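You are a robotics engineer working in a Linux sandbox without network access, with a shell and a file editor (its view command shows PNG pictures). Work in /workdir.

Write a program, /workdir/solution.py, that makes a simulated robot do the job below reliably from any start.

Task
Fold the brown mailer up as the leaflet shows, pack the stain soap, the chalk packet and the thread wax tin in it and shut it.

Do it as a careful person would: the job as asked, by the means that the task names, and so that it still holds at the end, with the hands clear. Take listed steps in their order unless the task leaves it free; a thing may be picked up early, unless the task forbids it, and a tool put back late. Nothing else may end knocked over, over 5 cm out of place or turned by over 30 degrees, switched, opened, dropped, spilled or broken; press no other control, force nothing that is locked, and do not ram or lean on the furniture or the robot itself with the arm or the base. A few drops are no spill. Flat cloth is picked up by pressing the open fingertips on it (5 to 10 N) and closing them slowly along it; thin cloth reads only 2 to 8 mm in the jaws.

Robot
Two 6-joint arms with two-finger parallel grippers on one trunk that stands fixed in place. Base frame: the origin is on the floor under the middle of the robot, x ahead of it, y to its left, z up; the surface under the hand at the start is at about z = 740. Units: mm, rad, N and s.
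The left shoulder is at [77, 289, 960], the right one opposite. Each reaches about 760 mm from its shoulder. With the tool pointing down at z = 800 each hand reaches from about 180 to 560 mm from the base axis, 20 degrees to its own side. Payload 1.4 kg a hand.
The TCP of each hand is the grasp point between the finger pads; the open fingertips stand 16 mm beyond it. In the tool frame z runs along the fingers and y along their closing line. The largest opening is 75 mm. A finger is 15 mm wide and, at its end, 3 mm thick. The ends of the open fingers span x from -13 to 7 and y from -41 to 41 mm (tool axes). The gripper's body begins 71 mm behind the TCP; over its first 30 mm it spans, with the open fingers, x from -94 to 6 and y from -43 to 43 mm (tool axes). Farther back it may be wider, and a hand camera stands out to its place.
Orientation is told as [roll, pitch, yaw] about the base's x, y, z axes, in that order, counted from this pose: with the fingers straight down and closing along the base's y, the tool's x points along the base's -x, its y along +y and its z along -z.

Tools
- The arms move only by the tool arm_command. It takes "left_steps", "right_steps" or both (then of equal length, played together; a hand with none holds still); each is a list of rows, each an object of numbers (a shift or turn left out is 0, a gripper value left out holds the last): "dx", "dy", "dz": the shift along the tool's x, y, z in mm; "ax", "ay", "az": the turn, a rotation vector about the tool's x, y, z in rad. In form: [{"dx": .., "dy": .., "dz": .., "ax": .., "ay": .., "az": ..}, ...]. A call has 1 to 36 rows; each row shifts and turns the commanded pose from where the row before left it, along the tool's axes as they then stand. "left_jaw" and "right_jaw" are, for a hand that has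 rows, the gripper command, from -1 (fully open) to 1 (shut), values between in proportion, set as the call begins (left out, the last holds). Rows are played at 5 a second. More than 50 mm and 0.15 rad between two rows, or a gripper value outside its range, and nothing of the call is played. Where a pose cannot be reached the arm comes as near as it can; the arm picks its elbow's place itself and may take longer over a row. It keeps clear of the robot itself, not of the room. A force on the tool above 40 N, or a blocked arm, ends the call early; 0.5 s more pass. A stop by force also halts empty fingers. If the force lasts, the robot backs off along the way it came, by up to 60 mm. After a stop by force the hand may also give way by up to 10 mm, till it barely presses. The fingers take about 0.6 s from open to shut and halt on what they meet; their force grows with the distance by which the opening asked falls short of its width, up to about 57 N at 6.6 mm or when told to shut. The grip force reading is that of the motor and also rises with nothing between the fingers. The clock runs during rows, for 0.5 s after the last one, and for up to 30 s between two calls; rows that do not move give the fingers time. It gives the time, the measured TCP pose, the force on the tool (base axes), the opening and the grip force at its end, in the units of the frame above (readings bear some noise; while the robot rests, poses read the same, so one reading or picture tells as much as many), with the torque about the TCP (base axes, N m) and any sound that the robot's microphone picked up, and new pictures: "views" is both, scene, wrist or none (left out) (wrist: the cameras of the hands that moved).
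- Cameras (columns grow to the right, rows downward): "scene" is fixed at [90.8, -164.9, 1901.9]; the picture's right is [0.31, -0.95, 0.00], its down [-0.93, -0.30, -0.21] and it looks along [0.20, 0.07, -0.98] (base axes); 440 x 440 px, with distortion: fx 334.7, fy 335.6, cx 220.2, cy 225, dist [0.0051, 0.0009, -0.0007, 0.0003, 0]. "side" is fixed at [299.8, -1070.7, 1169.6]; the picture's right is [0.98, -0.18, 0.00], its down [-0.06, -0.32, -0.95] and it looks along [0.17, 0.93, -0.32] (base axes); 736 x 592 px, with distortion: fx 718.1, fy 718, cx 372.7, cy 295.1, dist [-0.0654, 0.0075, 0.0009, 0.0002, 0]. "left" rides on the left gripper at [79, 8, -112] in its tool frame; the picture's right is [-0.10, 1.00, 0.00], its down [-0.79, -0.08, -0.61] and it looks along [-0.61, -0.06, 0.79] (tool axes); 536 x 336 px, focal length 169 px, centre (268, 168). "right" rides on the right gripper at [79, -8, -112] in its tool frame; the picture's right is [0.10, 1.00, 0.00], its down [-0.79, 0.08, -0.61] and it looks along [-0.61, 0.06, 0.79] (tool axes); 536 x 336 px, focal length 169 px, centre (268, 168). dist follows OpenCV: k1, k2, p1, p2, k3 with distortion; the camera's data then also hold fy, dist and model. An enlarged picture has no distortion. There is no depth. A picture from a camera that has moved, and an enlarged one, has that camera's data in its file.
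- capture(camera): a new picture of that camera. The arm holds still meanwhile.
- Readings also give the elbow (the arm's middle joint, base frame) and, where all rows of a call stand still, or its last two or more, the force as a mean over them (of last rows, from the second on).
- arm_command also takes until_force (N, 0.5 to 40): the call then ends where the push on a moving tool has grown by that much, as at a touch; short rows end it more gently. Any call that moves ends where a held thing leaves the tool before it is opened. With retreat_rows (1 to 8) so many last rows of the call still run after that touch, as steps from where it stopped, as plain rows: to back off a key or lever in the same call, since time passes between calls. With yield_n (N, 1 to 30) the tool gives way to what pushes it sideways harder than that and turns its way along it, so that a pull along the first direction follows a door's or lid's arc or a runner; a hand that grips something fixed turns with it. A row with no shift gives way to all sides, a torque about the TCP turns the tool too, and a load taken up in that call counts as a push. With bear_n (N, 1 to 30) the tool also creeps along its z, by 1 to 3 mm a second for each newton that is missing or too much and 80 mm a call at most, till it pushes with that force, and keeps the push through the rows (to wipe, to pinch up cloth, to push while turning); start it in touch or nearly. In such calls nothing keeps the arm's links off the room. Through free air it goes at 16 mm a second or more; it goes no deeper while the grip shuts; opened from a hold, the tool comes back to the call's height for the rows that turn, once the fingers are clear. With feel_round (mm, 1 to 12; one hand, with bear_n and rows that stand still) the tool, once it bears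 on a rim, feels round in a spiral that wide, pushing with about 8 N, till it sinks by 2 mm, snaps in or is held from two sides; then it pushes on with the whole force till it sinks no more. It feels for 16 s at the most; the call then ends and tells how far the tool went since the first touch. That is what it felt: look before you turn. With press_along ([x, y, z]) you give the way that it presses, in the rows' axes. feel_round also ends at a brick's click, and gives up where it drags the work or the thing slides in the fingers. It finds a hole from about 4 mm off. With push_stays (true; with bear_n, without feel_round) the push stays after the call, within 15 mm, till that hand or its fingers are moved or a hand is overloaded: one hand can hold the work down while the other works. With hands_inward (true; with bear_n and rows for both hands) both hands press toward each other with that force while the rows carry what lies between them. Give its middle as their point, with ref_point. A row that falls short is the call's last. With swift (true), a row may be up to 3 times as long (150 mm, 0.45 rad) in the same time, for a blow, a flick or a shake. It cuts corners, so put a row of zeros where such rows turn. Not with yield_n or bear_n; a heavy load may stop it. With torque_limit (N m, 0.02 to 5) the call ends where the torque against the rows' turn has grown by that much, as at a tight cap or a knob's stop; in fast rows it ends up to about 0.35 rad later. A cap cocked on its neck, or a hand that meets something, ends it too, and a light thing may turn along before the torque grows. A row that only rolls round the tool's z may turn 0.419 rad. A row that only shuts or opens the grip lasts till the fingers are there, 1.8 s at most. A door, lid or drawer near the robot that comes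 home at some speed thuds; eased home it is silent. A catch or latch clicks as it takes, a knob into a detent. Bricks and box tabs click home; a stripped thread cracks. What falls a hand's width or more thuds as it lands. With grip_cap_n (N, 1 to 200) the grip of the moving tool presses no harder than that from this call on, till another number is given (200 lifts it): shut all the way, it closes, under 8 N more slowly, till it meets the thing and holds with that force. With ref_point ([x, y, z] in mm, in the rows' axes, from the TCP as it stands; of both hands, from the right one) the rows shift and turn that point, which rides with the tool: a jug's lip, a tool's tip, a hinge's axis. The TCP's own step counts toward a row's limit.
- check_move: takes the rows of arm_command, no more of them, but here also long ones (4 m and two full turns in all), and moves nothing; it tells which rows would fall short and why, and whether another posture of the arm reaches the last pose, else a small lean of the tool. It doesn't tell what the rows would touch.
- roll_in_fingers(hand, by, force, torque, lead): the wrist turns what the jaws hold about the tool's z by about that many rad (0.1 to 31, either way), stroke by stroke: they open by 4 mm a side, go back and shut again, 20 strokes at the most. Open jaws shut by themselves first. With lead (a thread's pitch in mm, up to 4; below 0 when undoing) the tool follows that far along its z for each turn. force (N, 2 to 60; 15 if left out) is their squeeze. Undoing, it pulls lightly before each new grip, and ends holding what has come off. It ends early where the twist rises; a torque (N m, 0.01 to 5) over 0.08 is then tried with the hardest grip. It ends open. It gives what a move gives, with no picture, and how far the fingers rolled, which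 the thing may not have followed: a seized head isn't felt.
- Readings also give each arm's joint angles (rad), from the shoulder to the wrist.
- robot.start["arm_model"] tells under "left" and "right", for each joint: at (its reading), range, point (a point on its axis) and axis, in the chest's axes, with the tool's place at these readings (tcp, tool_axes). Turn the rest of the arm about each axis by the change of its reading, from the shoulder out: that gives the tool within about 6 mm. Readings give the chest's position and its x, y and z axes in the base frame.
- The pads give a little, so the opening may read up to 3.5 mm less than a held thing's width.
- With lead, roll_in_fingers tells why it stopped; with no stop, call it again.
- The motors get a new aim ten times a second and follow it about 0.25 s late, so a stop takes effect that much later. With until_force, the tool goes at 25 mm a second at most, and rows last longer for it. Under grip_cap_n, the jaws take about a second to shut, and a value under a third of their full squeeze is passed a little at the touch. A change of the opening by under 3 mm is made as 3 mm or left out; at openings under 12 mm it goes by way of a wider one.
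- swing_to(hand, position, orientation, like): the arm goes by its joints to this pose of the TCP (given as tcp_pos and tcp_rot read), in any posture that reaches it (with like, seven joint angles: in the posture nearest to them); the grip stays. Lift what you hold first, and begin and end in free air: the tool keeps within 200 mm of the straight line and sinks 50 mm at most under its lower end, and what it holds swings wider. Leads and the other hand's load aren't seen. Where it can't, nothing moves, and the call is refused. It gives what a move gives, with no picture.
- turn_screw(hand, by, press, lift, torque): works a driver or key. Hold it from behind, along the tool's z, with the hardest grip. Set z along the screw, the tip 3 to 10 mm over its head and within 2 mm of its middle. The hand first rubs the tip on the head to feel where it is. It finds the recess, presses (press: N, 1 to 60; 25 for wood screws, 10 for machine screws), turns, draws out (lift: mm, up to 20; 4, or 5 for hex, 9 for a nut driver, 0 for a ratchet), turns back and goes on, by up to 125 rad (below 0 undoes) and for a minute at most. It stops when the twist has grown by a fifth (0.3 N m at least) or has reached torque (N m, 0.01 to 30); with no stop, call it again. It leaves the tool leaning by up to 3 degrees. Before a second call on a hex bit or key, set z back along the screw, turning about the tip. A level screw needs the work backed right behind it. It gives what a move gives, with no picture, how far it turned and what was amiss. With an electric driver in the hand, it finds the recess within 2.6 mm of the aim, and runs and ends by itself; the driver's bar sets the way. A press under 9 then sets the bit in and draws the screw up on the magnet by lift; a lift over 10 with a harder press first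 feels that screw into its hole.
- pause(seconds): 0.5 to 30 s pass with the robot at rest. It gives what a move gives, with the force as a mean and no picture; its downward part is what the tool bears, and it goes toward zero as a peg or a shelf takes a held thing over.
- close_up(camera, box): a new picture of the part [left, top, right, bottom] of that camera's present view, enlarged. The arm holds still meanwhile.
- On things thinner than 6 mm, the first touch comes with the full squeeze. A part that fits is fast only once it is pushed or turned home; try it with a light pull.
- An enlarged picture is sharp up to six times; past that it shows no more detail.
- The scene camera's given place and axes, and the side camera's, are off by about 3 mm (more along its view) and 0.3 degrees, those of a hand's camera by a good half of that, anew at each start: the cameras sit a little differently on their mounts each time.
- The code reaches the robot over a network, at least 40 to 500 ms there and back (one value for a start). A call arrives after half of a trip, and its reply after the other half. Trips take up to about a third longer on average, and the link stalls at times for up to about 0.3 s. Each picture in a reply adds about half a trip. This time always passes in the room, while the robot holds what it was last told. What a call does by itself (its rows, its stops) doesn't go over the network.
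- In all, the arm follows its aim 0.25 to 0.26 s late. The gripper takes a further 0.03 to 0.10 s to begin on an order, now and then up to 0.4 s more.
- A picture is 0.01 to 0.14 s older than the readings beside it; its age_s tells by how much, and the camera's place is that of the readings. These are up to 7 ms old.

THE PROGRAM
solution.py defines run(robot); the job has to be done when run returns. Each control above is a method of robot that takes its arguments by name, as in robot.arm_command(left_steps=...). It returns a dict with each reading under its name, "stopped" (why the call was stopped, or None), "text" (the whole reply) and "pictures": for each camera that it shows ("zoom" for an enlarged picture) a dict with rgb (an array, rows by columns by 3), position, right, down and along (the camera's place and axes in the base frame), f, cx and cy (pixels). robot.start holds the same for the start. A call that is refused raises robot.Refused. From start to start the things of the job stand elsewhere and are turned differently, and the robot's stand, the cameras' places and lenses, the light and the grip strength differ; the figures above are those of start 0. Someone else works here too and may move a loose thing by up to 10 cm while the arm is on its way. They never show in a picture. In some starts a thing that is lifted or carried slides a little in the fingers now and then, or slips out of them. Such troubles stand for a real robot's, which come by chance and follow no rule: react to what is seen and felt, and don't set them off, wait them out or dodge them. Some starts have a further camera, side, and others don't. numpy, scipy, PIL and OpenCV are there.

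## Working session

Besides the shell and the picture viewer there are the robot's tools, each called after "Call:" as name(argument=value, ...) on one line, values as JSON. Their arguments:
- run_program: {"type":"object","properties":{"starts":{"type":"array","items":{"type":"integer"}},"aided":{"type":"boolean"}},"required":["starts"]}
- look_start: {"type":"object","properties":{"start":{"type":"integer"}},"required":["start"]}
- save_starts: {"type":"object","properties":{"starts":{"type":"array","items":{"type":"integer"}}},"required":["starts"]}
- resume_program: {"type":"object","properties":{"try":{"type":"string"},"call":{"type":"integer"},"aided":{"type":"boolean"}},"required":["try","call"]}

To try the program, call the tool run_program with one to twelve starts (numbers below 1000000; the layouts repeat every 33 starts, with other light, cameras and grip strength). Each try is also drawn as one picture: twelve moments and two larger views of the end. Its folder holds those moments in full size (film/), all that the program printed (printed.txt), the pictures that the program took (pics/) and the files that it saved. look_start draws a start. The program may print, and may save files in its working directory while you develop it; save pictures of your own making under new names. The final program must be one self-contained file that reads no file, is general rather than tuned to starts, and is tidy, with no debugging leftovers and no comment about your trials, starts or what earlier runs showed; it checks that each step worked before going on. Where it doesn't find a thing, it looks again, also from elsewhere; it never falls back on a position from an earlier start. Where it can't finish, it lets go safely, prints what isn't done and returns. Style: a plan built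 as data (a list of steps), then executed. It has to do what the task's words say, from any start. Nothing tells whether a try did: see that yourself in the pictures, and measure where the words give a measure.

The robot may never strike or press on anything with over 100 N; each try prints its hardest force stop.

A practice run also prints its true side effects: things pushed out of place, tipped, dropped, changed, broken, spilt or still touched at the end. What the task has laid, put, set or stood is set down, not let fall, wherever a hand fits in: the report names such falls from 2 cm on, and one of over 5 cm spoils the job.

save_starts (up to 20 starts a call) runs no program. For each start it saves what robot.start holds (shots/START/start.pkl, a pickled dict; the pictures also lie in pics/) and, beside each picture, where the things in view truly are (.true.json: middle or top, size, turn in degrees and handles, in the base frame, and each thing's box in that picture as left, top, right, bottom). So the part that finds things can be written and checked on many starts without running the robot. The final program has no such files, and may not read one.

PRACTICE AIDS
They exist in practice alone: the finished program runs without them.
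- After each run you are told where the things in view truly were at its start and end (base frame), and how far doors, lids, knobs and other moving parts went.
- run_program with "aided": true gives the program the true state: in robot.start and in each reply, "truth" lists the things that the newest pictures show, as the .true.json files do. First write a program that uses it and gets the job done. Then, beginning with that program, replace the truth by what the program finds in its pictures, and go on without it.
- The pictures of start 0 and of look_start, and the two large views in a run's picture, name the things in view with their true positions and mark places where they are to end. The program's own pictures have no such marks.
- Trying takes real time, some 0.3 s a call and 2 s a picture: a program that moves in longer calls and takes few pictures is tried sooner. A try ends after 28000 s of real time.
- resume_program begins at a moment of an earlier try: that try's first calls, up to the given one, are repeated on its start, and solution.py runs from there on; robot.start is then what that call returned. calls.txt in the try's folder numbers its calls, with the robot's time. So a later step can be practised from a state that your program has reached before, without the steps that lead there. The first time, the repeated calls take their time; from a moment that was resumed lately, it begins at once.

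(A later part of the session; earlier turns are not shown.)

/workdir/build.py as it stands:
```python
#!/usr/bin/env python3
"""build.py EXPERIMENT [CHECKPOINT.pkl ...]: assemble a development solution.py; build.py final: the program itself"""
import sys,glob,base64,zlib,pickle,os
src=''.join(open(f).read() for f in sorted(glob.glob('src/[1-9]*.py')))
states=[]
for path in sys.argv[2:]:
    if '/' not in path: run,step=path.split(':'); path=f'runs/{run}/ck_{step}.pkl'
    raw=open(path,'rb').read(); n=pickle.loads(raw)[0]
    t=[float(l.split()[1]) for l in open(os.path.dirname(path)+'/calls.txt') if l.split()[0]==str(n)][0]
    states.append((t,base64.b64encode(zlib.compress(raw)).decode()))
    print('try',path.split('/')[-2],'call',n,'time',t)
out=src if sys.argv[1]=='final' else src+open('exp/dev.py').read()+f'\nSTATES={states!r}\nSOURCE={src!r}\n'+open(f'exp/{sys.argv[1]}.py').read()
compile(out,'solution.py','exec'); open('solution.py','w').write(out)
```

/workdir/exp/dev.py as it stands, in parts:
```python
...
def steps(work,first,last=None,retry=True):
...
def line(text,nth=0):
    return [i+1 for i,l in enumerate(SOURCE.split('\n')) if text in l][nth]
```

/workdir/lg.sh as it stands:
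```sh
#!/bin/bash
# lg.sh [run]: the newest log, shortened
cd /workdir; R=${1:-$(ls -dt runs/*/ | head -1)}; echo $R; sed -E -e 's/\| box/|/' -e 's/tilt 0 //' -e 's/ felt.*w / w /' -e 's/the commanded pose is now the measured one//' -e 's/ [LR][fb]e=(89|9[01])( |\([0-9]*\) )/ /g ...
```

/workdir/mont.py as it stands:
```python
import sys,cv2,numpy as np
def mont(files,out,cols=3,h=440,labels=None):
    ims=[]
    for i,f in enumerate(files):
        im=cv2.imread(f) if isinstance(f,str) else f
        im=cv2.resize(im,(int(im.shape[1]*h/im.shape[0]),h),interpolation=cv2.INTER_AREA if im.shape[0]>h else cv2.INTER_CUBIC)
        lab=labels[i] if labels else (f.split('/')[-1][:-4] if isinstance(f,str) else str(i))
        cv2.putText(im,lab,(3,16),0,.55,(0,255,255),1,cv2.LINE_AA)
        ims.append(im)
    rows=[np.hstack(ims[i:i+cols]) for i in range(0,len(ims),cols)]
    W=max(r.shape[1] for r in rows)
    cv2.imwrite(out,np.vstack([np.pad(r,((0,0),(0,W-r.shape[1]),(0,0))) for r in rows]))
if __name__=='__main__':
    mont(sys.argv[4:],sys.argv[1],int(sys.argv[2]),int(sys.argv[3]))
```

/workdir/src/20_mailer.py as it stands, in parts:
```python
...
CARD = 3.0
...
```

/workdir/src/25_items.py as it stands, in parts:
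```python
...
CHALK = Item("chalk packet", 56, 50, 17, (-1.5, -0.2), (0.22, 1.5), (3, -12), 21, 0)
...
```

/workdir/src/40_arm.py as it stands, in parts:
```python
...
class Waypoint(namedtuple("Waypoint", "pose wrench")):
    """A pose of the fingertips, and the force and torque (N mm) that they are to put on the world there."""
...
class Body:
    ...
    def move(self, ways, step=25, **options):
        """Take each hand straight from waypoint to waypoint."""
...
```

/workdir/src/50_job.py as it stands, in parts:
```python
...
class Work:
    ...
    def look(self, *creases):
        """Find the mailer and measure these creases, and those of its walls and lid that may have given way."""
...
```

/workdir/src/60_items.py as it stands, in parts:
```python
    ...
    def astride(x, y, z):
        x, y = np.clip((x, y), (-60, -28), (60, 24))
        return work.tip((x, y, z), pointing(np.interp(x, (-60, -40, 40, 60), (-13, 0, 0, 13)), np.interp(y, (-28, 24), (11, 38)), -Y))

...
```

Call:
resume_program(try="132_start107", call=455, aided=true)

```text
start 107: the program ran to its end; ended at 1345 s after 315 calls; force stops 0; side effects: order soap was dropped, not set down; order chalk was dropped, not set down; order wax was dropped, not set down; stain soap was let fall 8 cm into its place; chalk packet was let fall 7 cm into its place; thread wax tin was let fall 8 cm into its place; picture: runs/138_start107/film.png
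truly, at the start (base frame, mm): brown mailer middle [464.0, 85.0, 741.0], turned -173.0 degrees; stain soap middle [312.0, 346.0, 749.0], turned 93.0 degrees; brown mailer inside top [464.0, 81.0, 743.0], turned -173.0 degrees; chalk packet middle [407.0, 336.0, 748.0], turned 89.0 degrees; thread wax tin middle [413.0, -359.0, 748.0], turned 96.0 degrees; brown mailer right back ear middle [348.0, -24.0, 741.0], turned to 0.0 degrees (shut 90.0, open 0.0); brown mailer right front ear middle [326.0, 164.0, 741.0], turned to -0.0 degrees (shut 90.0, open 0.0); brown mailer right inner wall middle [252.0, 60.0, 741.0], turned to 0.0 degrees (shut 90.0, open 0.0); brown mailer right wall top middle [289.0, 65.0, 741.0], turned to 0.0 degrees (shut 90.0, open 0.0); brown mailer right lid wing middle [369.0, -118.0, 741.0], turned to 0.0 degrees (shut 90.0, open 0.0); brown mailer right outer wall middle [327.0, 69.0, 741.0], turned to 0.0 degrees (shut 90.0, open 0.0); brown mailer front wall middle [453.0, 180.0, 741.0], turned to 0.0 degrees (shut 90.0, open 0.0); brown mailer back wall middle [475.0, -10.0, 741.0], turned to -0.0 degrees (shut 90.0, open 0.0); brown mailer lid middle [486.0, -104.0, 741.0], turned to -0.0 degrees (shut 90.0, open 0.0); brown mailer tuck flap middle [497.0, -194.0, 741.0], turned to -0.0 degrees (shut 90.0, open 0.0); brown mailer left front ear middle [579.0, 194.0, 741.0], turned to -0.0 degrees (shut 90.0, open 0.0)
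truly, at the end (base frame, mm): brown mailer middle [389.0, -21.0, 741.0], turned -85.0 degrees; stain soap middle [372.0, 40.0, 752.0], turned 5.0 degrees; brown mailer inside top [393.0, -21.0, 743.0], turned -85.0 degrees; chalk packet middle [364.0, -25.0, 751.0], turned 93.0 degrees; thread wax tin middle [427.0, -57.0, 751.0], turned 144.0 degrees; brown mailer right lid wing middle [465.0, -133.0, 871.0], turned to 0.3 degrees (shut 90.0, open 0.0); brown mailer left lid wing middle [444.0, 102.0, 871.0], turned to 0.1 degrees (shut 90.0, open 0.0); brown mailer right wall top middle [398.0, -121.0, 810.0], turned to 92.3 degrees (shut 90.0, open 0.0); brown mailer tuck flap middle [458.0, -15.0, 961.0], turned to -0.4 degrees (shut 90.0, open 0.0); brown mailer left wall top middle [380.0, 78.0, 810.0], turned to 90.4 degrees (shut 90.0, open 0.0); brown mailer right front ear middle [364.0, -124.0, 775.0], turned to 89.5 degrees (shut 90.0, open 0.0); brown mailer right outer wall middle [399.0, -125.0, 776.0], turned to 89.6 degrees (shut 90.0, open 0.0); brown mailer right inner wall middle [398.0, -117.0, 776.0], turned to 87.1 degrees (shut 90.0, open 0.0); brown mailer left front ear middle [346.0, 75.0, 775.0], turned to 89.5 degrees (shut 90.0, open 0.0); brown mailer left outer wall middle [380.0, 82.0, 776.0], turned to 89.6 degrees (shut 90.0, open 0.0); brown mailer left inner wall middle [381.0, 75.0, 776.0], turned to 89.0 degrees (shut 90.0, open 0.0)
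truly, parts that move: brown mailer right back ear turns from 90 (shut) to 0 (open) degrees: 0 at the start, -20.4 to 155.4 on the way, 89.5 at the end; brown mailer right front ear turns from 90 (shut) to 0 (open) degrees: -0 at the start, -13 to 152 on the way, 89.5 at the end; brown mailer right inner wall turns from 90 (shut) to 0 (open) degrees: 0 at the start, 0 to 114.1 on the way, 87.1 at the end; brown mailer right wall top turns from 90 (shut) to 0 (open) degrees: 0 at the start, -0.5 to 93.8 on the way, 92.3 at the end; brown mailer right lid wing turns from 90 (shut) to 0 (open) degrees: 0 at the start, 0 to 0.5 on the way, 0.3 at the end; brown mailer right outer wall turns from 90 (shut) to 0 (open) degrees: 0 at the start, -0.1 to 90.7 on the way, 89.6 at the end; brown mailer front wall turns from 90 (shut) to 0 (open) degrees: 0 at the start, -0.6 to 141.2 on the way, 89.7 at the end; brown mailer back wall turns from 90 (shut) to 0 (open) degrees: -0 at the start, -0.1 to 145 on the way, 89 at the end
Trouble at 'pack the stain soap': the stain soap is not between the fingers.
Trouble at 'pack the chalk packet': the chalk packet is not between the fingers.
Trouble at 'pack the thread wax tin': the thread wax tin is not between the fingers.
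Trouble at 'pack the thread wax tin': the thread wax tin is not between the fingers.
Trouble at 'pack the thread wax tin': the thread wax tin is not between the fingers.
Trouble at 'pack the thread wax tin': the thread wax tin is not between the fingers.
```

```bash
cd /workdir && cat > sl.sh <<'E'
#!/bin/bash
cd /workdir; R=${1:-$(ls -dt runs/*/ | head -1)}; W=400 N=${N:-100} TIPS='/^ZZZ/d' ./lg.sh $R | sed -E 's/(front|back|[LR][a-z]+)=[0-9()]+ //g; s/<run_path>.Failed: //' | grep -v "zoom\|: None" | cut -c1-${W:-190}
E
chmod +x sl.sh; ./sl.sh
```

```text
runs/138_start107/
     l tip [-250.9 -101.3  301.5] miss [-0.2  0.5  1.5] read [-1.2 -0.2  2.2] w 74.4
     r tip [54.9 23.8 94.6] miss [ 1.8 -0.2 -3.8] read [-1.  -0.5 -0.7] w 0.0
[581] trouble: | 376 -1 -92 err -0.3 -2.1 0.6 soap(-62 -18 12 y90 t180) packet(1 -24 11 y-179 t0) tin(57 28 11 y-164 t0)
[586] pack_tin: | 376 -1 -92 err -0.3 -2.1 0.6 soap(-62 -18 12 y90 t180) packet(1 -24 11 y-179 t0) tin(57 28 11 y-164 t0)
    [587] scene thread wax tin: 404 -65 90 true 402 -59 751 y104 t0
    [589] right thread wax tin: 404 -60 90 true 402 -59 751 y104 t0
    594 retake:1469 r tip [54.2 23.7 12.4] miss [-2.5 -0.3  2.4] read [-0.   1.1 -6.8] w 69.8
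[595] retake1469: | 375 -8 -91 err 0.7 4.9 -0.4 soap(-62 -17 12 y89 t180) packet(1 -24 11 y-179 t0) tin(59 27 11 y-164 t0)
    596 retake:1470 r tip [49.4 25.7 10.6] miss [-7.3  1.7  0.6] read [-0.9  2.9 -6.8] w 47.7
[597] retake1470: | 378 -9 -90 err -2.3 5.9 -1.4 soap(-63 -18 12 y89 t180) packet(1 -26 11 y-180 t0) tin(44 33 11 y-147 t0)
[602] TROUBLE in pack_tin : the thread wax tin is not between the fingers @ ['pack:1483', 'retake:1475', 'set_down:1422', 'check_held:1320']
     l tip [-251.  -101.   303.8] miss [-0.3  0.8  3.8] read [-0.8 -1.4 -0.5] w 74.4
     r tip [54.9 27.9 23.4] miss [2.9 3.9 8.4] read [-0.3  2.5 -9.5] w 0.0
[604] trouble: | 380 -9 -89 err -4.3 5.9 -2.4 soap(-63 -18 12 y90 t180) packet(2 -27 11 y179 t0) tin(48 35 11 y-131 t0)
[609] pack_tin: | 380 -9 -89 err 0.5 -1.9 0.6 soap(-63 -18 12 y90 t180) packet(2 -27 11 y179 t0) tin(48 35 11 y-131 t0)
    [610] scene thread wax tin: 415 -61 90 true 416 -56 751 y140 t0
    [612] right thread wax tin: 418 -58 90 true 416 -56 751 y140 t0
    617 retake:1469 r tip [45.8 23.8 10.8] miss [-2.8 -0.2  0.8] read [-0.2  2.2 -6.4] w 69.8
[618] retake1469: | 380 -15 -88 err 0.5 4.1 -0.4 soap(-63 -19 12 y89 t180) packet(2 -28 11 y178 t0) tin(49 33 11 y-131 t0)
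    619 retake:1470 r tip [45.5 23.1  9.3] miss [-3.1 -0.9 -0.7] read [ 1.2 -0.7 -5.3] w 47.4
[620] retake1470: | 380 -16 -88 err 0.5 5.1 -0.4 soap(-64 -18 12 y89 t180) packet(1 -27 11 y178 t0) tin(39 35 12 y-135 t0)
[625] TROUBLE in pack_tin : the thread wax tin is not between the fingers @ ['pack:1483', 'retake:1475', 'set_down:1422', 'check_held:1320']
     l tip [-263.8  -92.2  304.1] miss [-0.2  1.   4.1] read [-0.1  0.   1. ] w 74.4
     r tip [54.3 28.2 24.1] miss [2.3 4.2 9.1] read [-0.3 -0.2 -7.4] w 0.0
[627] trouble: | 385 -16 -87 err -4.5 5.1 -1.4 soap(-63 -20 12 y90 t180) packet(2 -29 11 y179 t0) tin(43 34 11 y-135 t0)
[632] pack_tin: | 385 -16 -87 err -0.0 -2.6 0.7 soap(-63 -20 12 y90 t180) packet(2 -29 11 y179 t0) tin(43 34 11 y-135 t0)
    [633] scene thread wax tin: 421 -62 180 true 421 -57 751 y138 t0
    [635] right thread wax tin: 422 -58 90 true 421 -57 751 y138 t0
    640 retake:1469 r tip [40.8 22.3  8.1] miss [-1.4 -1.7 -1.9] read [ 0.2  0.6 -3.8] w 69.8
[641] retake1469: | 384 -22 -86 err 1.0 3.4 -0.3 soap(-63 -19 12 y89 t180) packet(2 -28 11 y178 t0) tin(42 34 11 y-135 t0)
    642 retake:1470 r tip [39.7 22.2  7.2] miss [-2.6 -1.8 -2.8] read [-0.6  1.  -4.5] w 46.8
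[643] retake1470: | 385 -22 -86 err -0.0 3.4 -0.3 soap(-64 -20 12 y90 t180) packet(2 -28 11 y179 t0) tin(36 35 12 y-135 t1)
[648] TROUBLE in pack_tin : the thread wax tin is not between the fingers @ ['pack:1483', 'retake:1475', 'set_down:1422', 'check_held:1320']
     l tip [-274.5  -86.8  305. ] miss [0.2 0.9 5. ] read [ 0.3 -0.6  0.2] w 74.4
     r tip [55.9 27.4 24.1] miss [3.9 3.4 9.1] read [-2.3  2.8 -8.1] w 0.0
[650] trouble: | 389 -22 -85 err -4.0 3.4 -1.3 soap(-63 -21 12 y90 t180) packet(1 -29 11 y179 t0) tin(39 34 11 y-131 t0)
[655] pack_tin: | 389 -22 -85 err -0.2 -2.1 0.6 soap(-63 -21 12 y90 t180) packet(1 -29 11 y179 t0) tin(39 34 11 y-131 t0)
    [656] scene thread wax tin: 426 -63 90 true 426 -58 751 y144 t0
[657] pack_tin: | 389 -22 -85 err -0.2 -2.1 0.7 soap(-63 -21 12 y90 t180) packet(1 -29 11 y179 t0) tin(39 34 11 y-131 t0)
[660] clear_lane: | 389 -22 -85 err 0.0 -2.1 0.6 soap(-63 -21 12 y90 t180) packet(1 -29 11 y179 t0) tin(39 34 11 y-131 t0)
[682] clear_lane: | 389 -21 -85 err 0.8 -2.4 0.5 soap(-63 -19 12 y89 t180) packet(2 -29 11 y178 t0) tin(39 34 11 y-131 t0)
[704] clear_lane: | 389 -21 -85 err 1.1 -2.2 0.5 soap(-63 -15 12 y90 t180) packet(2 -29 11 y178 t0) tin(39 34 11 y-131 t0)
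[726] clear_lane: | 389 -22 -85 err 1.1 -1.5 0.6 soap(-64 -15 12 y90 t180) packet(1 -27 11 y179 t0) tin(38 34 11 y-131 t0)
[748] clear_lane: | 389 -22 -85 err 1.1 -1.9 0.6 soap(-63 -15 12 y90 t180) packet(1 -25 11 y179 t0) tin(39 34 11 y-131 t0)
[770] clear_lane: | 389 -21 -85 err 1.7 -2.5 0.4 soap(-62 -12 12 y90 t180) packet(2 -25 11 y178 t0) tin(39 35 11 y-131 t0)
END calls 770
```

```bash
cd /workdir && ./sl.sh runs/138_start107 | head -32; N=300 ./sl.sh runs/138_start107 | head -40; python3 mont.py v/a.png 4 330 $(ls runs/138_start107/s0*retake* | head -8)
```

```text
runs/138_start107
     l tip [-250.9 -101.3  301.5] miss [-0.2  0.5  1.5] read [-1.2 -0.2  2.2] w 74.4
     r tip [54.9 23.8 94.6] miss [ 1.8 -0.2 -3.8] read [-1.  -0.5 -0.7] w 0.0
[581] trouble: | 376 -1 -92 err -0.3 -2.1 0.6 soap(-62 -18 12 y90 t180) packet(1 -24 11 y-179 t0) tin(57 28 11 y-164 t0)
[586] pack_tin: | 376 -1 -92 err -0.3 -2.1 0.6 soap(-62 -18 12 y90 t180) packet(1 -24 11 y-179 t0) tin(57 28 11 y-164 t0)
    [587] scene thread wax tin: 404 -65 90 true 402 -59 751 y104 t0
    [589] right thread wax tin: 404 -60 90 true 402 -59 751 y104 t0
    594 retake:1469 r tip [54.2 23.7 12.4] miss [-2.5 -0.3  2.4] read [-0.   1.1 -6.8] w 69.8
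[595] retake1469: | 375 -8 -91 err 0.7 4.9 -0.4 soap(-62 -17 12 y89 t180) packet(1 -24 11 y-179 t0) tin(59 27 11 y-164 t0)
    596 retake:1470 r tip [49.4 25.7 10.6] miss [-7.3  1.7  0.6] read [-0.9  2.9 -6.8] w 47.7
[597] retake1470: | 378 -9 -90 err -2.3 5.9 -1.4 soap(-63 -18 12 y89 t180) packet(1 -26 11 y-180 t0) tin(44 33 11 y-147 t0)
[602] TROUBLE in pack_tin : the thread wax tin is not between the fingers @ ['pack:1483', 'retake:1475', 'set_down:1422', 'check_held:1320']
     l tip [-251.  -101.   303.8] miss [-0.3  0.8  3.8] read [-0.8 -1.4 -0.5] w 74.4
     r tip [54.9 27.9 23.4] miss [2.9 3.9 8.4] read [-0.3  2.5 -9.5] w 0.0
[604] trouble: | 380 -9 -89 err -4.3 5.9 -2.4 soap(-63 -18 12 y90 t180) packet(2 -27 11 y179 t0) tin(48 35 11 y-131 t0)
[609] pack_tin: | 380 -9 -89 err 0.5 -1.9 0.6 soap(-63 -18 12 y90 t180) packet(2 -27 11 y179 t0) tin(48 35 11 y-131 t0)
    [610] scene thread wax tin: 415 -61 90 true 416 -56 751 y140 t0
    [612] right thread wax tin: 418 -58 90 true 416 -56 751 y140 t0
    617 retake:1469 r tip [45.8 23.8 10.8] miss [-2.8 -0.2  0.8] read [-0.2  2.2 -6.4] w 69.8
[618] retake1469: | 380 -15 -88 err 0.5 4.1 -0.4 soap(-63 -19 12 y89 t180) packet(2 -28 11 y178 t0) tin(49 33 11 y-131 t0)
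    619 retake:1470 r tip [45.5 23.1  9.3] miss [-3.1 -0.9 -0.7] read [ 1.2 -0.7 -5.3] w 47.4
[620] retake1470: | 380 -16 -88 err 0.5 5.1 -0.4 soap(-64 -18 12 y89 t180) packet(1 -27 11 y178 t0) tin(39 35 12 y-135 t0)
[625] TROUBLE in pack_tin : the thread wax tin is not between the fingers @ ['pack:1483', 'retake:1475', 'set_down:1422', 'check_held:1320']
     l tip [-263.8  -92.2  304.1] miss [-0.2  1.   4.1] read [-0.1  0.   1. ] w 74.4
     r tip [54.3 28.2 24.1] miss [2.3 4.2 9.1] read [-0.3 -0.2 -7.4] w 0.0
[627] trouble: | 385 -16 -87 err -4.5 5.1 -1.4 soap(-63 -20 12 y90 t180) packet(2 -29 11 y179 t0) tin(43 34 11 y-135 t0)
[632] pack_tin: | 385 -16 -87 err -0.0 -2.6 0.7 soap(-63 -20 12 y90 t180) packet(2 -29 11 y179 t0) tin(43 34 11 y-135 t0)
    [633] scene thread wax tin: 421 -62 180 true 421 -57 751 y138 t0
    [635] right thread wax tin: 422 -58 90 true 421 -57 751 y138 t0
    640 retake:1469 r tip [40.8 22.3  8.1] miss [-1.4 -1.7 -1.9] read [ 0.2  0.6 -3.8] w 69.8
[641] retake1469: | 384 -22 -86 err 1.0 3.4 -0.3 soap(-63 -19 12 y89 t180) packet(2 -28 11 y178 t0) tin(42 34 11 y-135 t0)
    642 retake:1470 r tip [39.7 22.2  7.2] miss [-2.6 -1.8 -2.8] read [-0.6  1.  -4.5] w 46.8
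runs/138_start107
[458] pack_soap: | 376 -3 -91 err 0.6 -1.6 0.4
    [460] left stain soap: 313 343 93 true 312 346 749 y93 t0
INJECT drop stain soap 80
[473] TROUBLE in pack_soap : the stain soap is not between the fingers @ ['pack:1481', 'bring_in:1449', 'carry:2182', 'check_held:1320']
     l tip [-55.3 -14.8 101.5] miss [-0.3  0.2 -0.5] read [3.  2.3 1.2] w 0.0
     r tip [245.1 -92.3 304.1] miss [-1.3  1.6  4.1] read [ 1.4 -0.7  1.9] w 74.7
[475] trouble: lid=0 | 376 -3 -91 err 0.6 -1.6 0.4 soap(-45 -21 12 y91 t180)
[482] pack_soap: | 376 -3 -91 err 0.6 -1.7 0.4 soap(-45 -21 12 y91 t180)
    [483] scene stain soap: 355 40 180 true 356 42 752 y0 t180
    [485] left stain soap: 370 39 90 true 356 42 752 y0 t180
    490 retake:1469 l tip [-43.9  -7.3   7.1] miss [-0.3 -0.2 -2.9] read [-0.7 -1.2 -3.1] w 63.9
[491] retake1469: lid=0 | 376 -1 -92 err 0.6 -3.7 1.4 soap(-43 -23 12 y91 t180)
    492 retake:1470 l tip [-43.3  -6.6   6.5] miss [ 0.3  0.5 -3.5] read [ 2.3  0.3 -5. ] w 45.9
[493] retake1470: lid=0 | 376 -1 -91 err 0.6 -3.7 0.4 soap(-41 -22 12 y90 t180)
    [503] left stain soap: 373 48 90 true 359 52 752 y-1 t180
[510] pack_soap: | 376 -1 -92 err -0.2 -2.1 0.7 soap(-52 -19 12 y91 t180)
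[513] pack_packet: | 376 -1 -92 err -0.1 -2.1 0.7 soap(-52 -19 12 y91 t180)
    [515] left chalk packet: 421 390 104 true 419 391 748 y103 t0
INJECT drop chalk packet 30
[528] TROUBLE in pack_packet : the chalk packet is not between the fingers @ ['pack:1481', 'bring_in:1449', 'carry:2182', 'check_held:1320']
     l tip [  2.  -16.4 101.5] miss [-1.  -1.4 -0.5] read [ 3.5  2.4 -0.1] w 0.0
     r tip [248.3 -88.3 306.5] miss [-0.8  1.7  6.5] read [0.3 0.  0.4] w 74.7
[530] trouble: lid=-0 | 376 -1 -92 err -0.1 -2.1 0.7 soap(-52 -19 12 y91 t180) packet(-31 -25 29 y-180 t0)
[537] pack_packet: | 376 -1 -92 err -0.1 -2.1 0.7 soap(-52 -19 12 y91 t180) packet(-31 -25 29 y-180 t0)
    [538] scene chalk packet: 358 29 90 true 352 31 769 y88 t0
    [540] left chalk packet: 366 26 87 true 352 31 769 y88 t0
    545 retake:1469 l tip [-31.  -12.   22.1] miss [-2.2 -1.5 12.1] read [ -0.4   3.2 -12.1] w 67.9
[546] retake1469: | 376 -1 -92 err -0.1 -2.1 0.7 soap(-52 -19 12 y91 t180) packet(-31 -25 29 y-180 t0)
    547 retake:1470 l tip [-35.7 -11.   21.8] miss [-6.9 -0.5 11.8] read [  1.7   1.2 -13.6] w 55.8
[548] retake1470: | 376 -1 -92 err -0.1 -2.1 0.7 soap(-52 -19 12 y91 t180) packet(-35 -25 29 y-179 t0)
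    [558] left chalk packet: 352 -4 90 true 352 -1 751 y89 t0
[563] pack_packet: | 376 -1 -92 err -0.3 -2.1 0.6 soap(-62 -18 12 y90 t180) packet(1 -24 11 y-179 t0)
[564] pack_tin: | 376 -1 -92 err -0.3 -2.1 0.6 soap(-62 -18 12 y90 t180) packet(1 -24 11 y-179 t0)
    [566] right thread wax tin: 412 -360 90 true 413 -359 748 y96 t0
INJECT drop thread wax tin down
[579] TROUBLE in pack_tin : the thread wax tin is not between the fingers @ ['pack:1481', 'bring_in:1449', 'carry:2182', 'check_held:1320']
     l tip [-250.9 -101.3  301.5] miss [-0.2  0.5  1.5] read [-1.2 -0.2  2.2] w 74.4
     r tip [54.9 23.8 94.6] miss [ 1.8 -0.2 -3.8] read [-1.  -0.5 -0.7] w 0.0
[581] trouble: | 376 -1 -92 err -0.3 -2.1 0.6 soap(-62 -18 12 y90 t180) packet(1 -24 11 y-179 t0) tin(57 28 11 y-164 t0)
```

View /workdir/v/a.png

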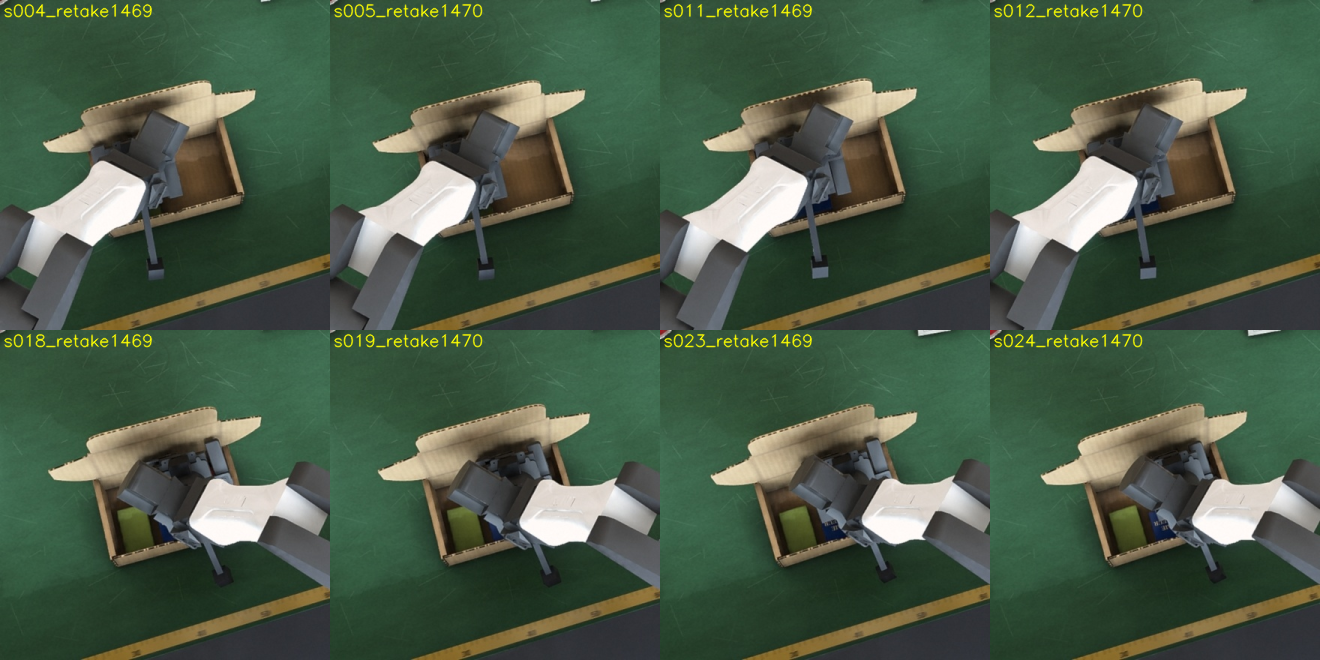

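```bash
cd /workdir && cat > exp/t1.py <<'E'
def experiment(work,nxt):
    work.look()
E
python3 build.py t1 132_start109:pack_packet_1
```

```text
try 132_start109 call 552 time 1107.1
```

Call:
resume_program(try="132_start109", call=552, aided=true)

```text
start 109: the program ran to its end; ended at 1114 s after 6 calls; force stops 0; side effects: order chalk was dropped, not set down; chalk packet was let fall 6 cm into its place; picture: runs/139_start109/film.png
truly, at the start (base frame, mm): brown mailer middle [356.0, -152.0, 741.0], turned -81.0 degrees; stain soap middle [274.0, 190.0, 749.0], turned -127.0 degrees; brown mailer inside top [360.0, -152.0, 743.0], turned -81.0 degrees; chalk packet middle [461.0, 257.0, 748.0], turned -2.0 degrees; thread wax tin middle [445.0, -458.0, 748.0], turned -133.0 degrees; brown mailer left inner wall middle [322.0, 58.0, 741.0], turned to 0.0 degrees (shut 90.0, open 0.0); brown mailer right outer wall middle [378.0, -289.0, 741.0], turned to 0.0 degrees (shut 90.0, open 0.0); brown mailer left wall top middle [328.0, 21.0, 741.0], turned to 0.0 degrees (shut 90.0, open 0.0); brown mailer right wall top middle [384.0, -326.0, 741.0], turned to 0.0 degrees (shut 90.0, open 0.0); brown mailer right front ear middle [282.0, -293.0, 741.0], turned to -0.0 degrees (shut 90.0, open 0.0); brown mailer left outer wall middle [334.0, -16.0, 741.0], turned to 0.0 degrees (shut 90.0, open 0.0); brown mailer right back ear middle [469.0, -263.0, 741.0], turned to 0.0 degrees (shut 90.0, open 0.0); brown mailer front wall middle [261.0, -167.0, 741.0], turned to 0.0 degrees (shut 90.0, open 0.0); brown mailer right inner wall middle [389.0, -363.0, 741.0], turned to 0.0 degrees (shut 90.0, open 0.0); brown mailer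 back wall middle [451.0, -137.0, 741.0], turned to -0.0 degrees (shut 90.0, open 0.0); brown mailer left back ear middle [429.0, -11.0, 741.0], turned to 0.0 degrees (shut 90.0, open 0.0)
truly, at the end (base frame, mm): brown mailer middle [387.0, 7.0, 741.0], turned -88.0 degrees; stain soap middle [386.0, 62.0, 752.0], turned -178.0 degrees; brown mailer inside top [391.0, 7.0, 743.0], turned -88.0 degrees; chalk packet middle [355.0, 61.0, 769.0], turned 1.0 degrees; thread wax tin middle [445.0, -458.0, 748.0], turned -133.0 degrees; brown mailer left lid wing middle [443.0, 126.0, 871.0], turned to 0.2 degrees (shut 90.0, open 0.0); brown mailer right lid wing middle [451.0, -109.0, 871.0], turned to 0.1 degrees (shut 90.0, open 0.0); brown mailer left wall top middle [383.0, 107.0, 810.0], turned to 91.2 degrees (shut 90.0, open 0.0); brown mailer tuck flap middle [446.0, 9.0, 961.0], turned to 0.0 degrees (shut 90.0, open 0.0); brown mailer right wall top middle [390.0, -94.0, 810.0], turned to 90.7 degrees (shut 90.0, open 0.0); brown mailer left outer wall middle [383.0, 110.0, 776.0], turned to 89.6 degrees (shut 90.0, open 0.0); brown mailer left inner wall middle [383.0, 103.0, 776.0], turned to 88.2 degrees (shut 90.0, open 0.0); brown mailer right outer wall middle [390.0, -97.0, 776.0], turned to 89.6 degrees (shut 90.0, open 0.0); brown mailer right inner wall middle [390.0, -90.0, 776.0], turned to 88.7 degrees (shut 90.0, open 0.0); brown mailer lid middle [447.0, 9.0, 870.0], turned to 0.0 degrees (shut 90.0, open 0.0); brown mailer front wall middle [325.0, 4.0, 776.0], turned to 89.4 degrees (shut 90.0, open 0.0)
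truly, parts that move: brown mailer left inner wall turns from 90 (shut) to 0 (open) degrees: 0 at the start, 0 to 88.2 on the way, 88.2 at the end; brown mailer right outer wall turns from 90 (shut) to 0 (open) degrees: 0 at the start, 0 to 89.6 on the way, 89.6 at the end; brown mailer left wall top turns from 90 (shut) to 0 (open) degrees: 0 at the start, 0 to 91.2 on the way, 91.2 at the end; brown mailer right wall top turns from 90 (shut) to 0 (open) degrees: 0 at the start, 0 to 90.7 on the way, 90.7 at the end; brown mailer right front ear turns from 90 (shut) to 0 (open) degrees: -0 at the start, -0 to 89.5 on the way, 89.5 at the end; brown mailer left outer wall turns from 90 (shut) to 0 (open) degrees: 0 at the start, 0 to 89.6 on the way, 89.6 at the end; brown mailer right back ear turns from 90 (shut) to 0 (open) degrees: 0 at the start, 0 to 0 on the way, 0 at the end; brown mailer front wall turns from 90 (shut) to 0 (open) degrees: 0 at the start, 0 to 89.4 on the way, 89.4 at the end
```

```bash
cd /workdir; cat > exp/t1.py <<'E'
def experiment(work,nxt):
    global TRACE
    work.retakes[CHALK]=3
    TRACE=lambda f,l,n: 2 if f=='retake' and l>=line('work.body.move({hand: [Waypoint(astride(x, y, CARD + GRASP') else 0
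    steps(work,nxt,nxt)
E
python3 build.py t1 132_start109:pack_packet_1
```

```text
try 132_start109 call 552 time 1107.1
```

Call:
resume_program(try="132_start109", call=552, aided=true)

```text
start 109: the program ran to its end; ended at 1214 s after 78 calls; force stops 2, the hardest at 42 N; side effects: chalk packet was let fall 2 cm into its place; picture: runs/140_start109/film.png
truly, at the start (base frame, mm): brown mailer middle [356.0, -152.0, 741.0], turned -81.0 degrees; stain soap middle [274.0, 190.0, 749.0], turned -127.0 degrees; brown mailer inside top [360.0, -152.0, 743.0], turned -81.0 degrees; chalk packet middle [461.0, 257.0, 748.0], turned -2.0 degrees; thread wax tin middle [445.0, -458.0, 748.0], turned -133.0 degrees; brown mailer left inner wall middle [322.0, 58.0, 741.0], turned to 0.0 degrees (shut 90.0, open 0.0); brown mailer right outer wall middle [378.0, -289.0, 741.0], turned to 0.0 degrees (shut 90.0, open 0.0); brown mailer left wall top middle [328.0, 21.0, 741.0], turned to 0.0 degrees (shut 90.0, open 0.0); brown mailer right wall top middle [384.0, -326.0, 741.0], turned to 0.0 degrees (shut 90.0, open 0.0); brown mailer right front ear middle [282.0, -293.0, 741.0], turned to -0.0 degrees (shut 90.0, open 0.0); brown mailer left outer wall middle [334.0, -16.0, 741.0], turned to 0.0 degrees (shut 90.0, open 0.0); brown mailer right back ear middle [469.0, -263.0, 741.0], turned to 0.0 degrees (shut 90.0, open 0.0); brown mailer front wall middle [261.0, -167.0, 741.0], turned to 0.0 degrees (shut 90.0, open 0.0); brown mailer right inner wall middle [389.0, -363.0, 741.0], turned to 0.0 degrees (shut 90.0, open 0.0); brown mailer back wall middle [451.0, -137.0, 741.0], turned to -0.0 degrees (shut 90.0, open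 0.0); brown mailer left back ear middle [429.0, -11.0, 741.0], turned to 0.0 degrees (shut 90.0, open 0.0)
truly, at the end (base frame, mm): brown mailer middle [394.0, 20.0, 741.0], turned -86.0 degrees; stain soap middle [395.0, 59.0, 752.0], turned -175.0 degrees; brown mailer inside top [398.0, 20.0, 743.0], turned -86.0 degrees; chalk packet middle [378.0, 12.0, 761.0], turned 4.0 degrees; thread wax tin middle [445.0, -458.0, 748.0], turned -133.0 degrees; brown mailer left lid wing middle [445.0, 142.0, 871.0], turned to 0.2 degrees (shut 90.0, open 0.0); brown mailer left wall top middle [386.0, 120.0, 810.0], turned to 92.6 degrees (shut 90.0, open 0.0); brown mailer tuck flap middle [453.0, 24.0, 961.0], turned to 0.0 degrees (shut 90.0, open 0.0); brown mailer right lid wing middle [463.0, -93.0, 871.0], turned to 0.1 degrees (shut 90.0, open 0.0); brown mailer left outer wall middle [386.0, 123.0, 776.0], turned to 89.6 degrees (shut 90.0, open 0.0); brown mailer left inner wall middle [387.0, 116.0, 776.0], turned to 86.8 degrees (shut 90.0, open 0.0); brown mailer right wall top middle [401.0, -80.0, 810.0], turned to 90.7 degrees (shut 90.0, open 0.0); brown mailer lid middle [454.0, 24.0, 870.0], turned to 0.1 degrees (shut 90.0, open 0.0); brown mailer right outer wall middle [401.0, -83.0, 776.0], turned to 89.6 degrees (shut 90.0, open 0.0); brown mailer right inner wall middle [401.0, -76.0, 776.0], turned to 88.7 degrees (shut 90.0, open 0.0); brown mailer front wall middle [332.0, 15.0, 776.0], turned to 89.5 degrees (shut 90.0, open 0.0)
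truly, parts that move: brown mailer left inner wall turns from 90 (shut) to 0 (open) degrees: 0 at the start, 0 to 88.2 on the way, 86.8 at the end; brown mailer right outer wall turns from 90 (shut) to 0 (open) degrees: 0 at the start, 0 to 89.6 on the way, 89.6 at the end; brown mailer left wall top turns from 90 (shut) to 0 (open) degrees: 0 at the start, 0 to 95.2 on the way, 92.6 at the end; brown mailer right wall top turns from 90 (shut) to 0 (open) degrees: 0 at the start, 0 to 90.7 on the way, 90.7 at the end; brown mailer right front ear turns from 90 (shut) to 0 (open) degrees: -0 at the start, -0 to 89.5 on the way, 89.5 at the end; brown mailer left outer wall turns from 90 (shut) to 0 (open) degrees: 0 at the start, 0 to 89.7 on the way, 89.6 at the end; brown mailer right back ear turns from 90 (shut) to 0 (open) degrees: 0 at the start, 0 to 0 on the way, 0 at the end; brown mailer front wall turns from 90 (shut) to 0 (open) degrees: 0 at the start, 0 to 89.5 on the way, 89.5 at the end
Trouble at 'pack the chalk packet': an arm was stopped in row 1 (left hand): the force on the tool passed its limit at 40 N (the readings are from after the stop).
Trouble at 'pack the chalk packet': an arm was stopped in row 1 (left hand): the force on the tool passed its limit at 42 N (the readings are from after the stop).
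```

```bash
cd /workdir && ./sl.sh
```

```text
runs/140_start109/
[558] pack_packet: lid=0 | 387 7 -88 err 3.5 0.6 -0.1 soap(-55 1 12 y-90 t0) packet(-55 -30 29 y89 t0)
    [559] scene chalk packet: 366 66 90 true 355 61 769 y1 t0
    [561] left chalk packet: 375 65 90 true 355 61 769 y1 t0
    566 retake:1469 l tip [-81.1 -16.6  56.2] miss [-23.3  -2.9  46.2] read [ -1.7   6.5 -38. ] w 67.3
[567] retake1469: floor=10(0) lid=0 | 387 9 -88 tilt 10 err 3.5 -1.4 -0.1 soap(-56 1 20 y-90 t10) packet(-60 -30 37 y89 t10)
   note 568 ['stopped in row 1 (left hand): the force on the tool passed its limit at 40 N (the readings are from after the stop); ']
[568] TROUBLE in pack_packet : an arm was stopped in row 1 (left hand): the force on the tool passed its limit at 40 N (the readings are from after the stop) @ ['pack:1483', 'retake:1470', '
     l tip [-91.4 -14.6  60.9] miss [0. 0. 0.] read [-1.4  1.1 -7.2] w 50.0
     r tip [ 252.9 -117.8  306.2] miss [0. 0. 0.] read [-0.3 -0.2 -0.7] w 75.1
[570] trouble: floor=16(0) lid=0 | 387 11 -88 tilt 16 err 3.5 -3.4 -0.1 soap(-57 1 25 y-90 t16) packet(-67 -29 40 y89 t16)
[579] pack_packet: lid=0 | 391 9 -86 err 4.5 0.5 -0.0 soap(-55 1 12 y-90 t0) packet(-58 -29 29 y89 t0)
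    [580] scene chalk packet: 371 72 90 true 358 65 769 y3 t0
    [582] left chalk packet: 378 70 92 true 358 65 769 y3 t0
    587 retake:1469 l tip [-79.5 -15.4  55.6] miss [-19.5  -1.9  45.6] read [ -1.4   5.9 -37.6] w 68.3
[588] retake1469: floor=10(0) lid=0 | 392 11 -86 tilt 10 err 3.5 -1.5 -0.0 soap(-56 1 20 y-90 t10) packet(-62 -30 36 y89 t10)
   note 589 ['stopped in row 1 (left hand): the force on the tool passed its limit at 42 N (the readings are from after the stop); ']
[589] TROUBLE in pack_packet : an arm was stopped in row 1 (left hand): the force on the tool passed its limit at 42 N (the readings are from after the stop) @ ['pack:1483', 'retake:1470', '
     l tip [-70.1  -8.9  45.6] miss [0. 0. 0.] read [ 0.3  1.  -6.2] w 45.2
     r tip [ 250.5 -131.9  306.2] miss [0. 0. 0.] read [ 0.5 -0.1 -0.1] w 75.1
[591] trouble: lid=0 | 393 13 -86 err 2.5 -3.5 -0.0 soap(-56 1 12 y-90 t0) packet(-60 -25 29 y91 t0)
[600] pack_packet: lid=0 | 394 19 -85 err 4.2 1.4 -0.5 soap(-47 3 12 y-91 t0) packet(-36 -23 29 y92 t0)
    [601] scene chalk packet: 376 63 7 true 368 53 769 y7 t0
    [603] left chalk packet: 390 55 96 true 368 53 769 y7 t0
    608 retake:1469 l tip [-37.3  -7.9   7.1] miss [-1.9 -2.3 -2.9] read [-0.8  0.4 -3.2] w 68.0
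[609] retake1469: lid=0 | 393 20 -86 err 5.2 0.4 0.5 soap(-47 2 12 y-91 t0) packet(-36 -24 29 y92 t0)
    610 retake:1470 l tip [-37.5  -8.2   5.7] miss [-2.1 -2.5 -4.3] read [ 0.9  0.1 -5.1] w 49.6
[611] retake1470: lid=0 | 394 20 -86 err 4.2 0.4 0.5 soap(-39 3 12 y-89 t0) packet(-37 -23 29 y93 t0)
    612 retake:1474 l tip [ 3.7  0.  38.1] miss [0.7 0.7 0.1] read [4.4 3.2 0. ] w 49.6
[613] retake1474: lid=0 | 394 20 -86 err 4.2 0.4 0.5 soap(-39 3 12 y-89 t0) packet(4 -17 60 y92 t3)
    [622] left chalk packet: 400 13 180 true 378 12 761 y4 t23
    623 retake:1476 l tip [-199.1  -46.1  127. ] miss [ 0.9 -1.1 -3. ] read [-2.4 -3.  -1. ] w 74.5
[624] retake1476: lid=0 | 394 20 -86 err 4.2 0.4 0.5 soap(-39 4 12 y-89 t0) packet(7 -17 21 y90 t23)
[630] pack_packet: lid=0 | 394 20 -86 err 3.7 0.8 0.2 soap(-39 4 12 y-89 t0) packet(7 -17 21 y90 t23)
END calls 630
```

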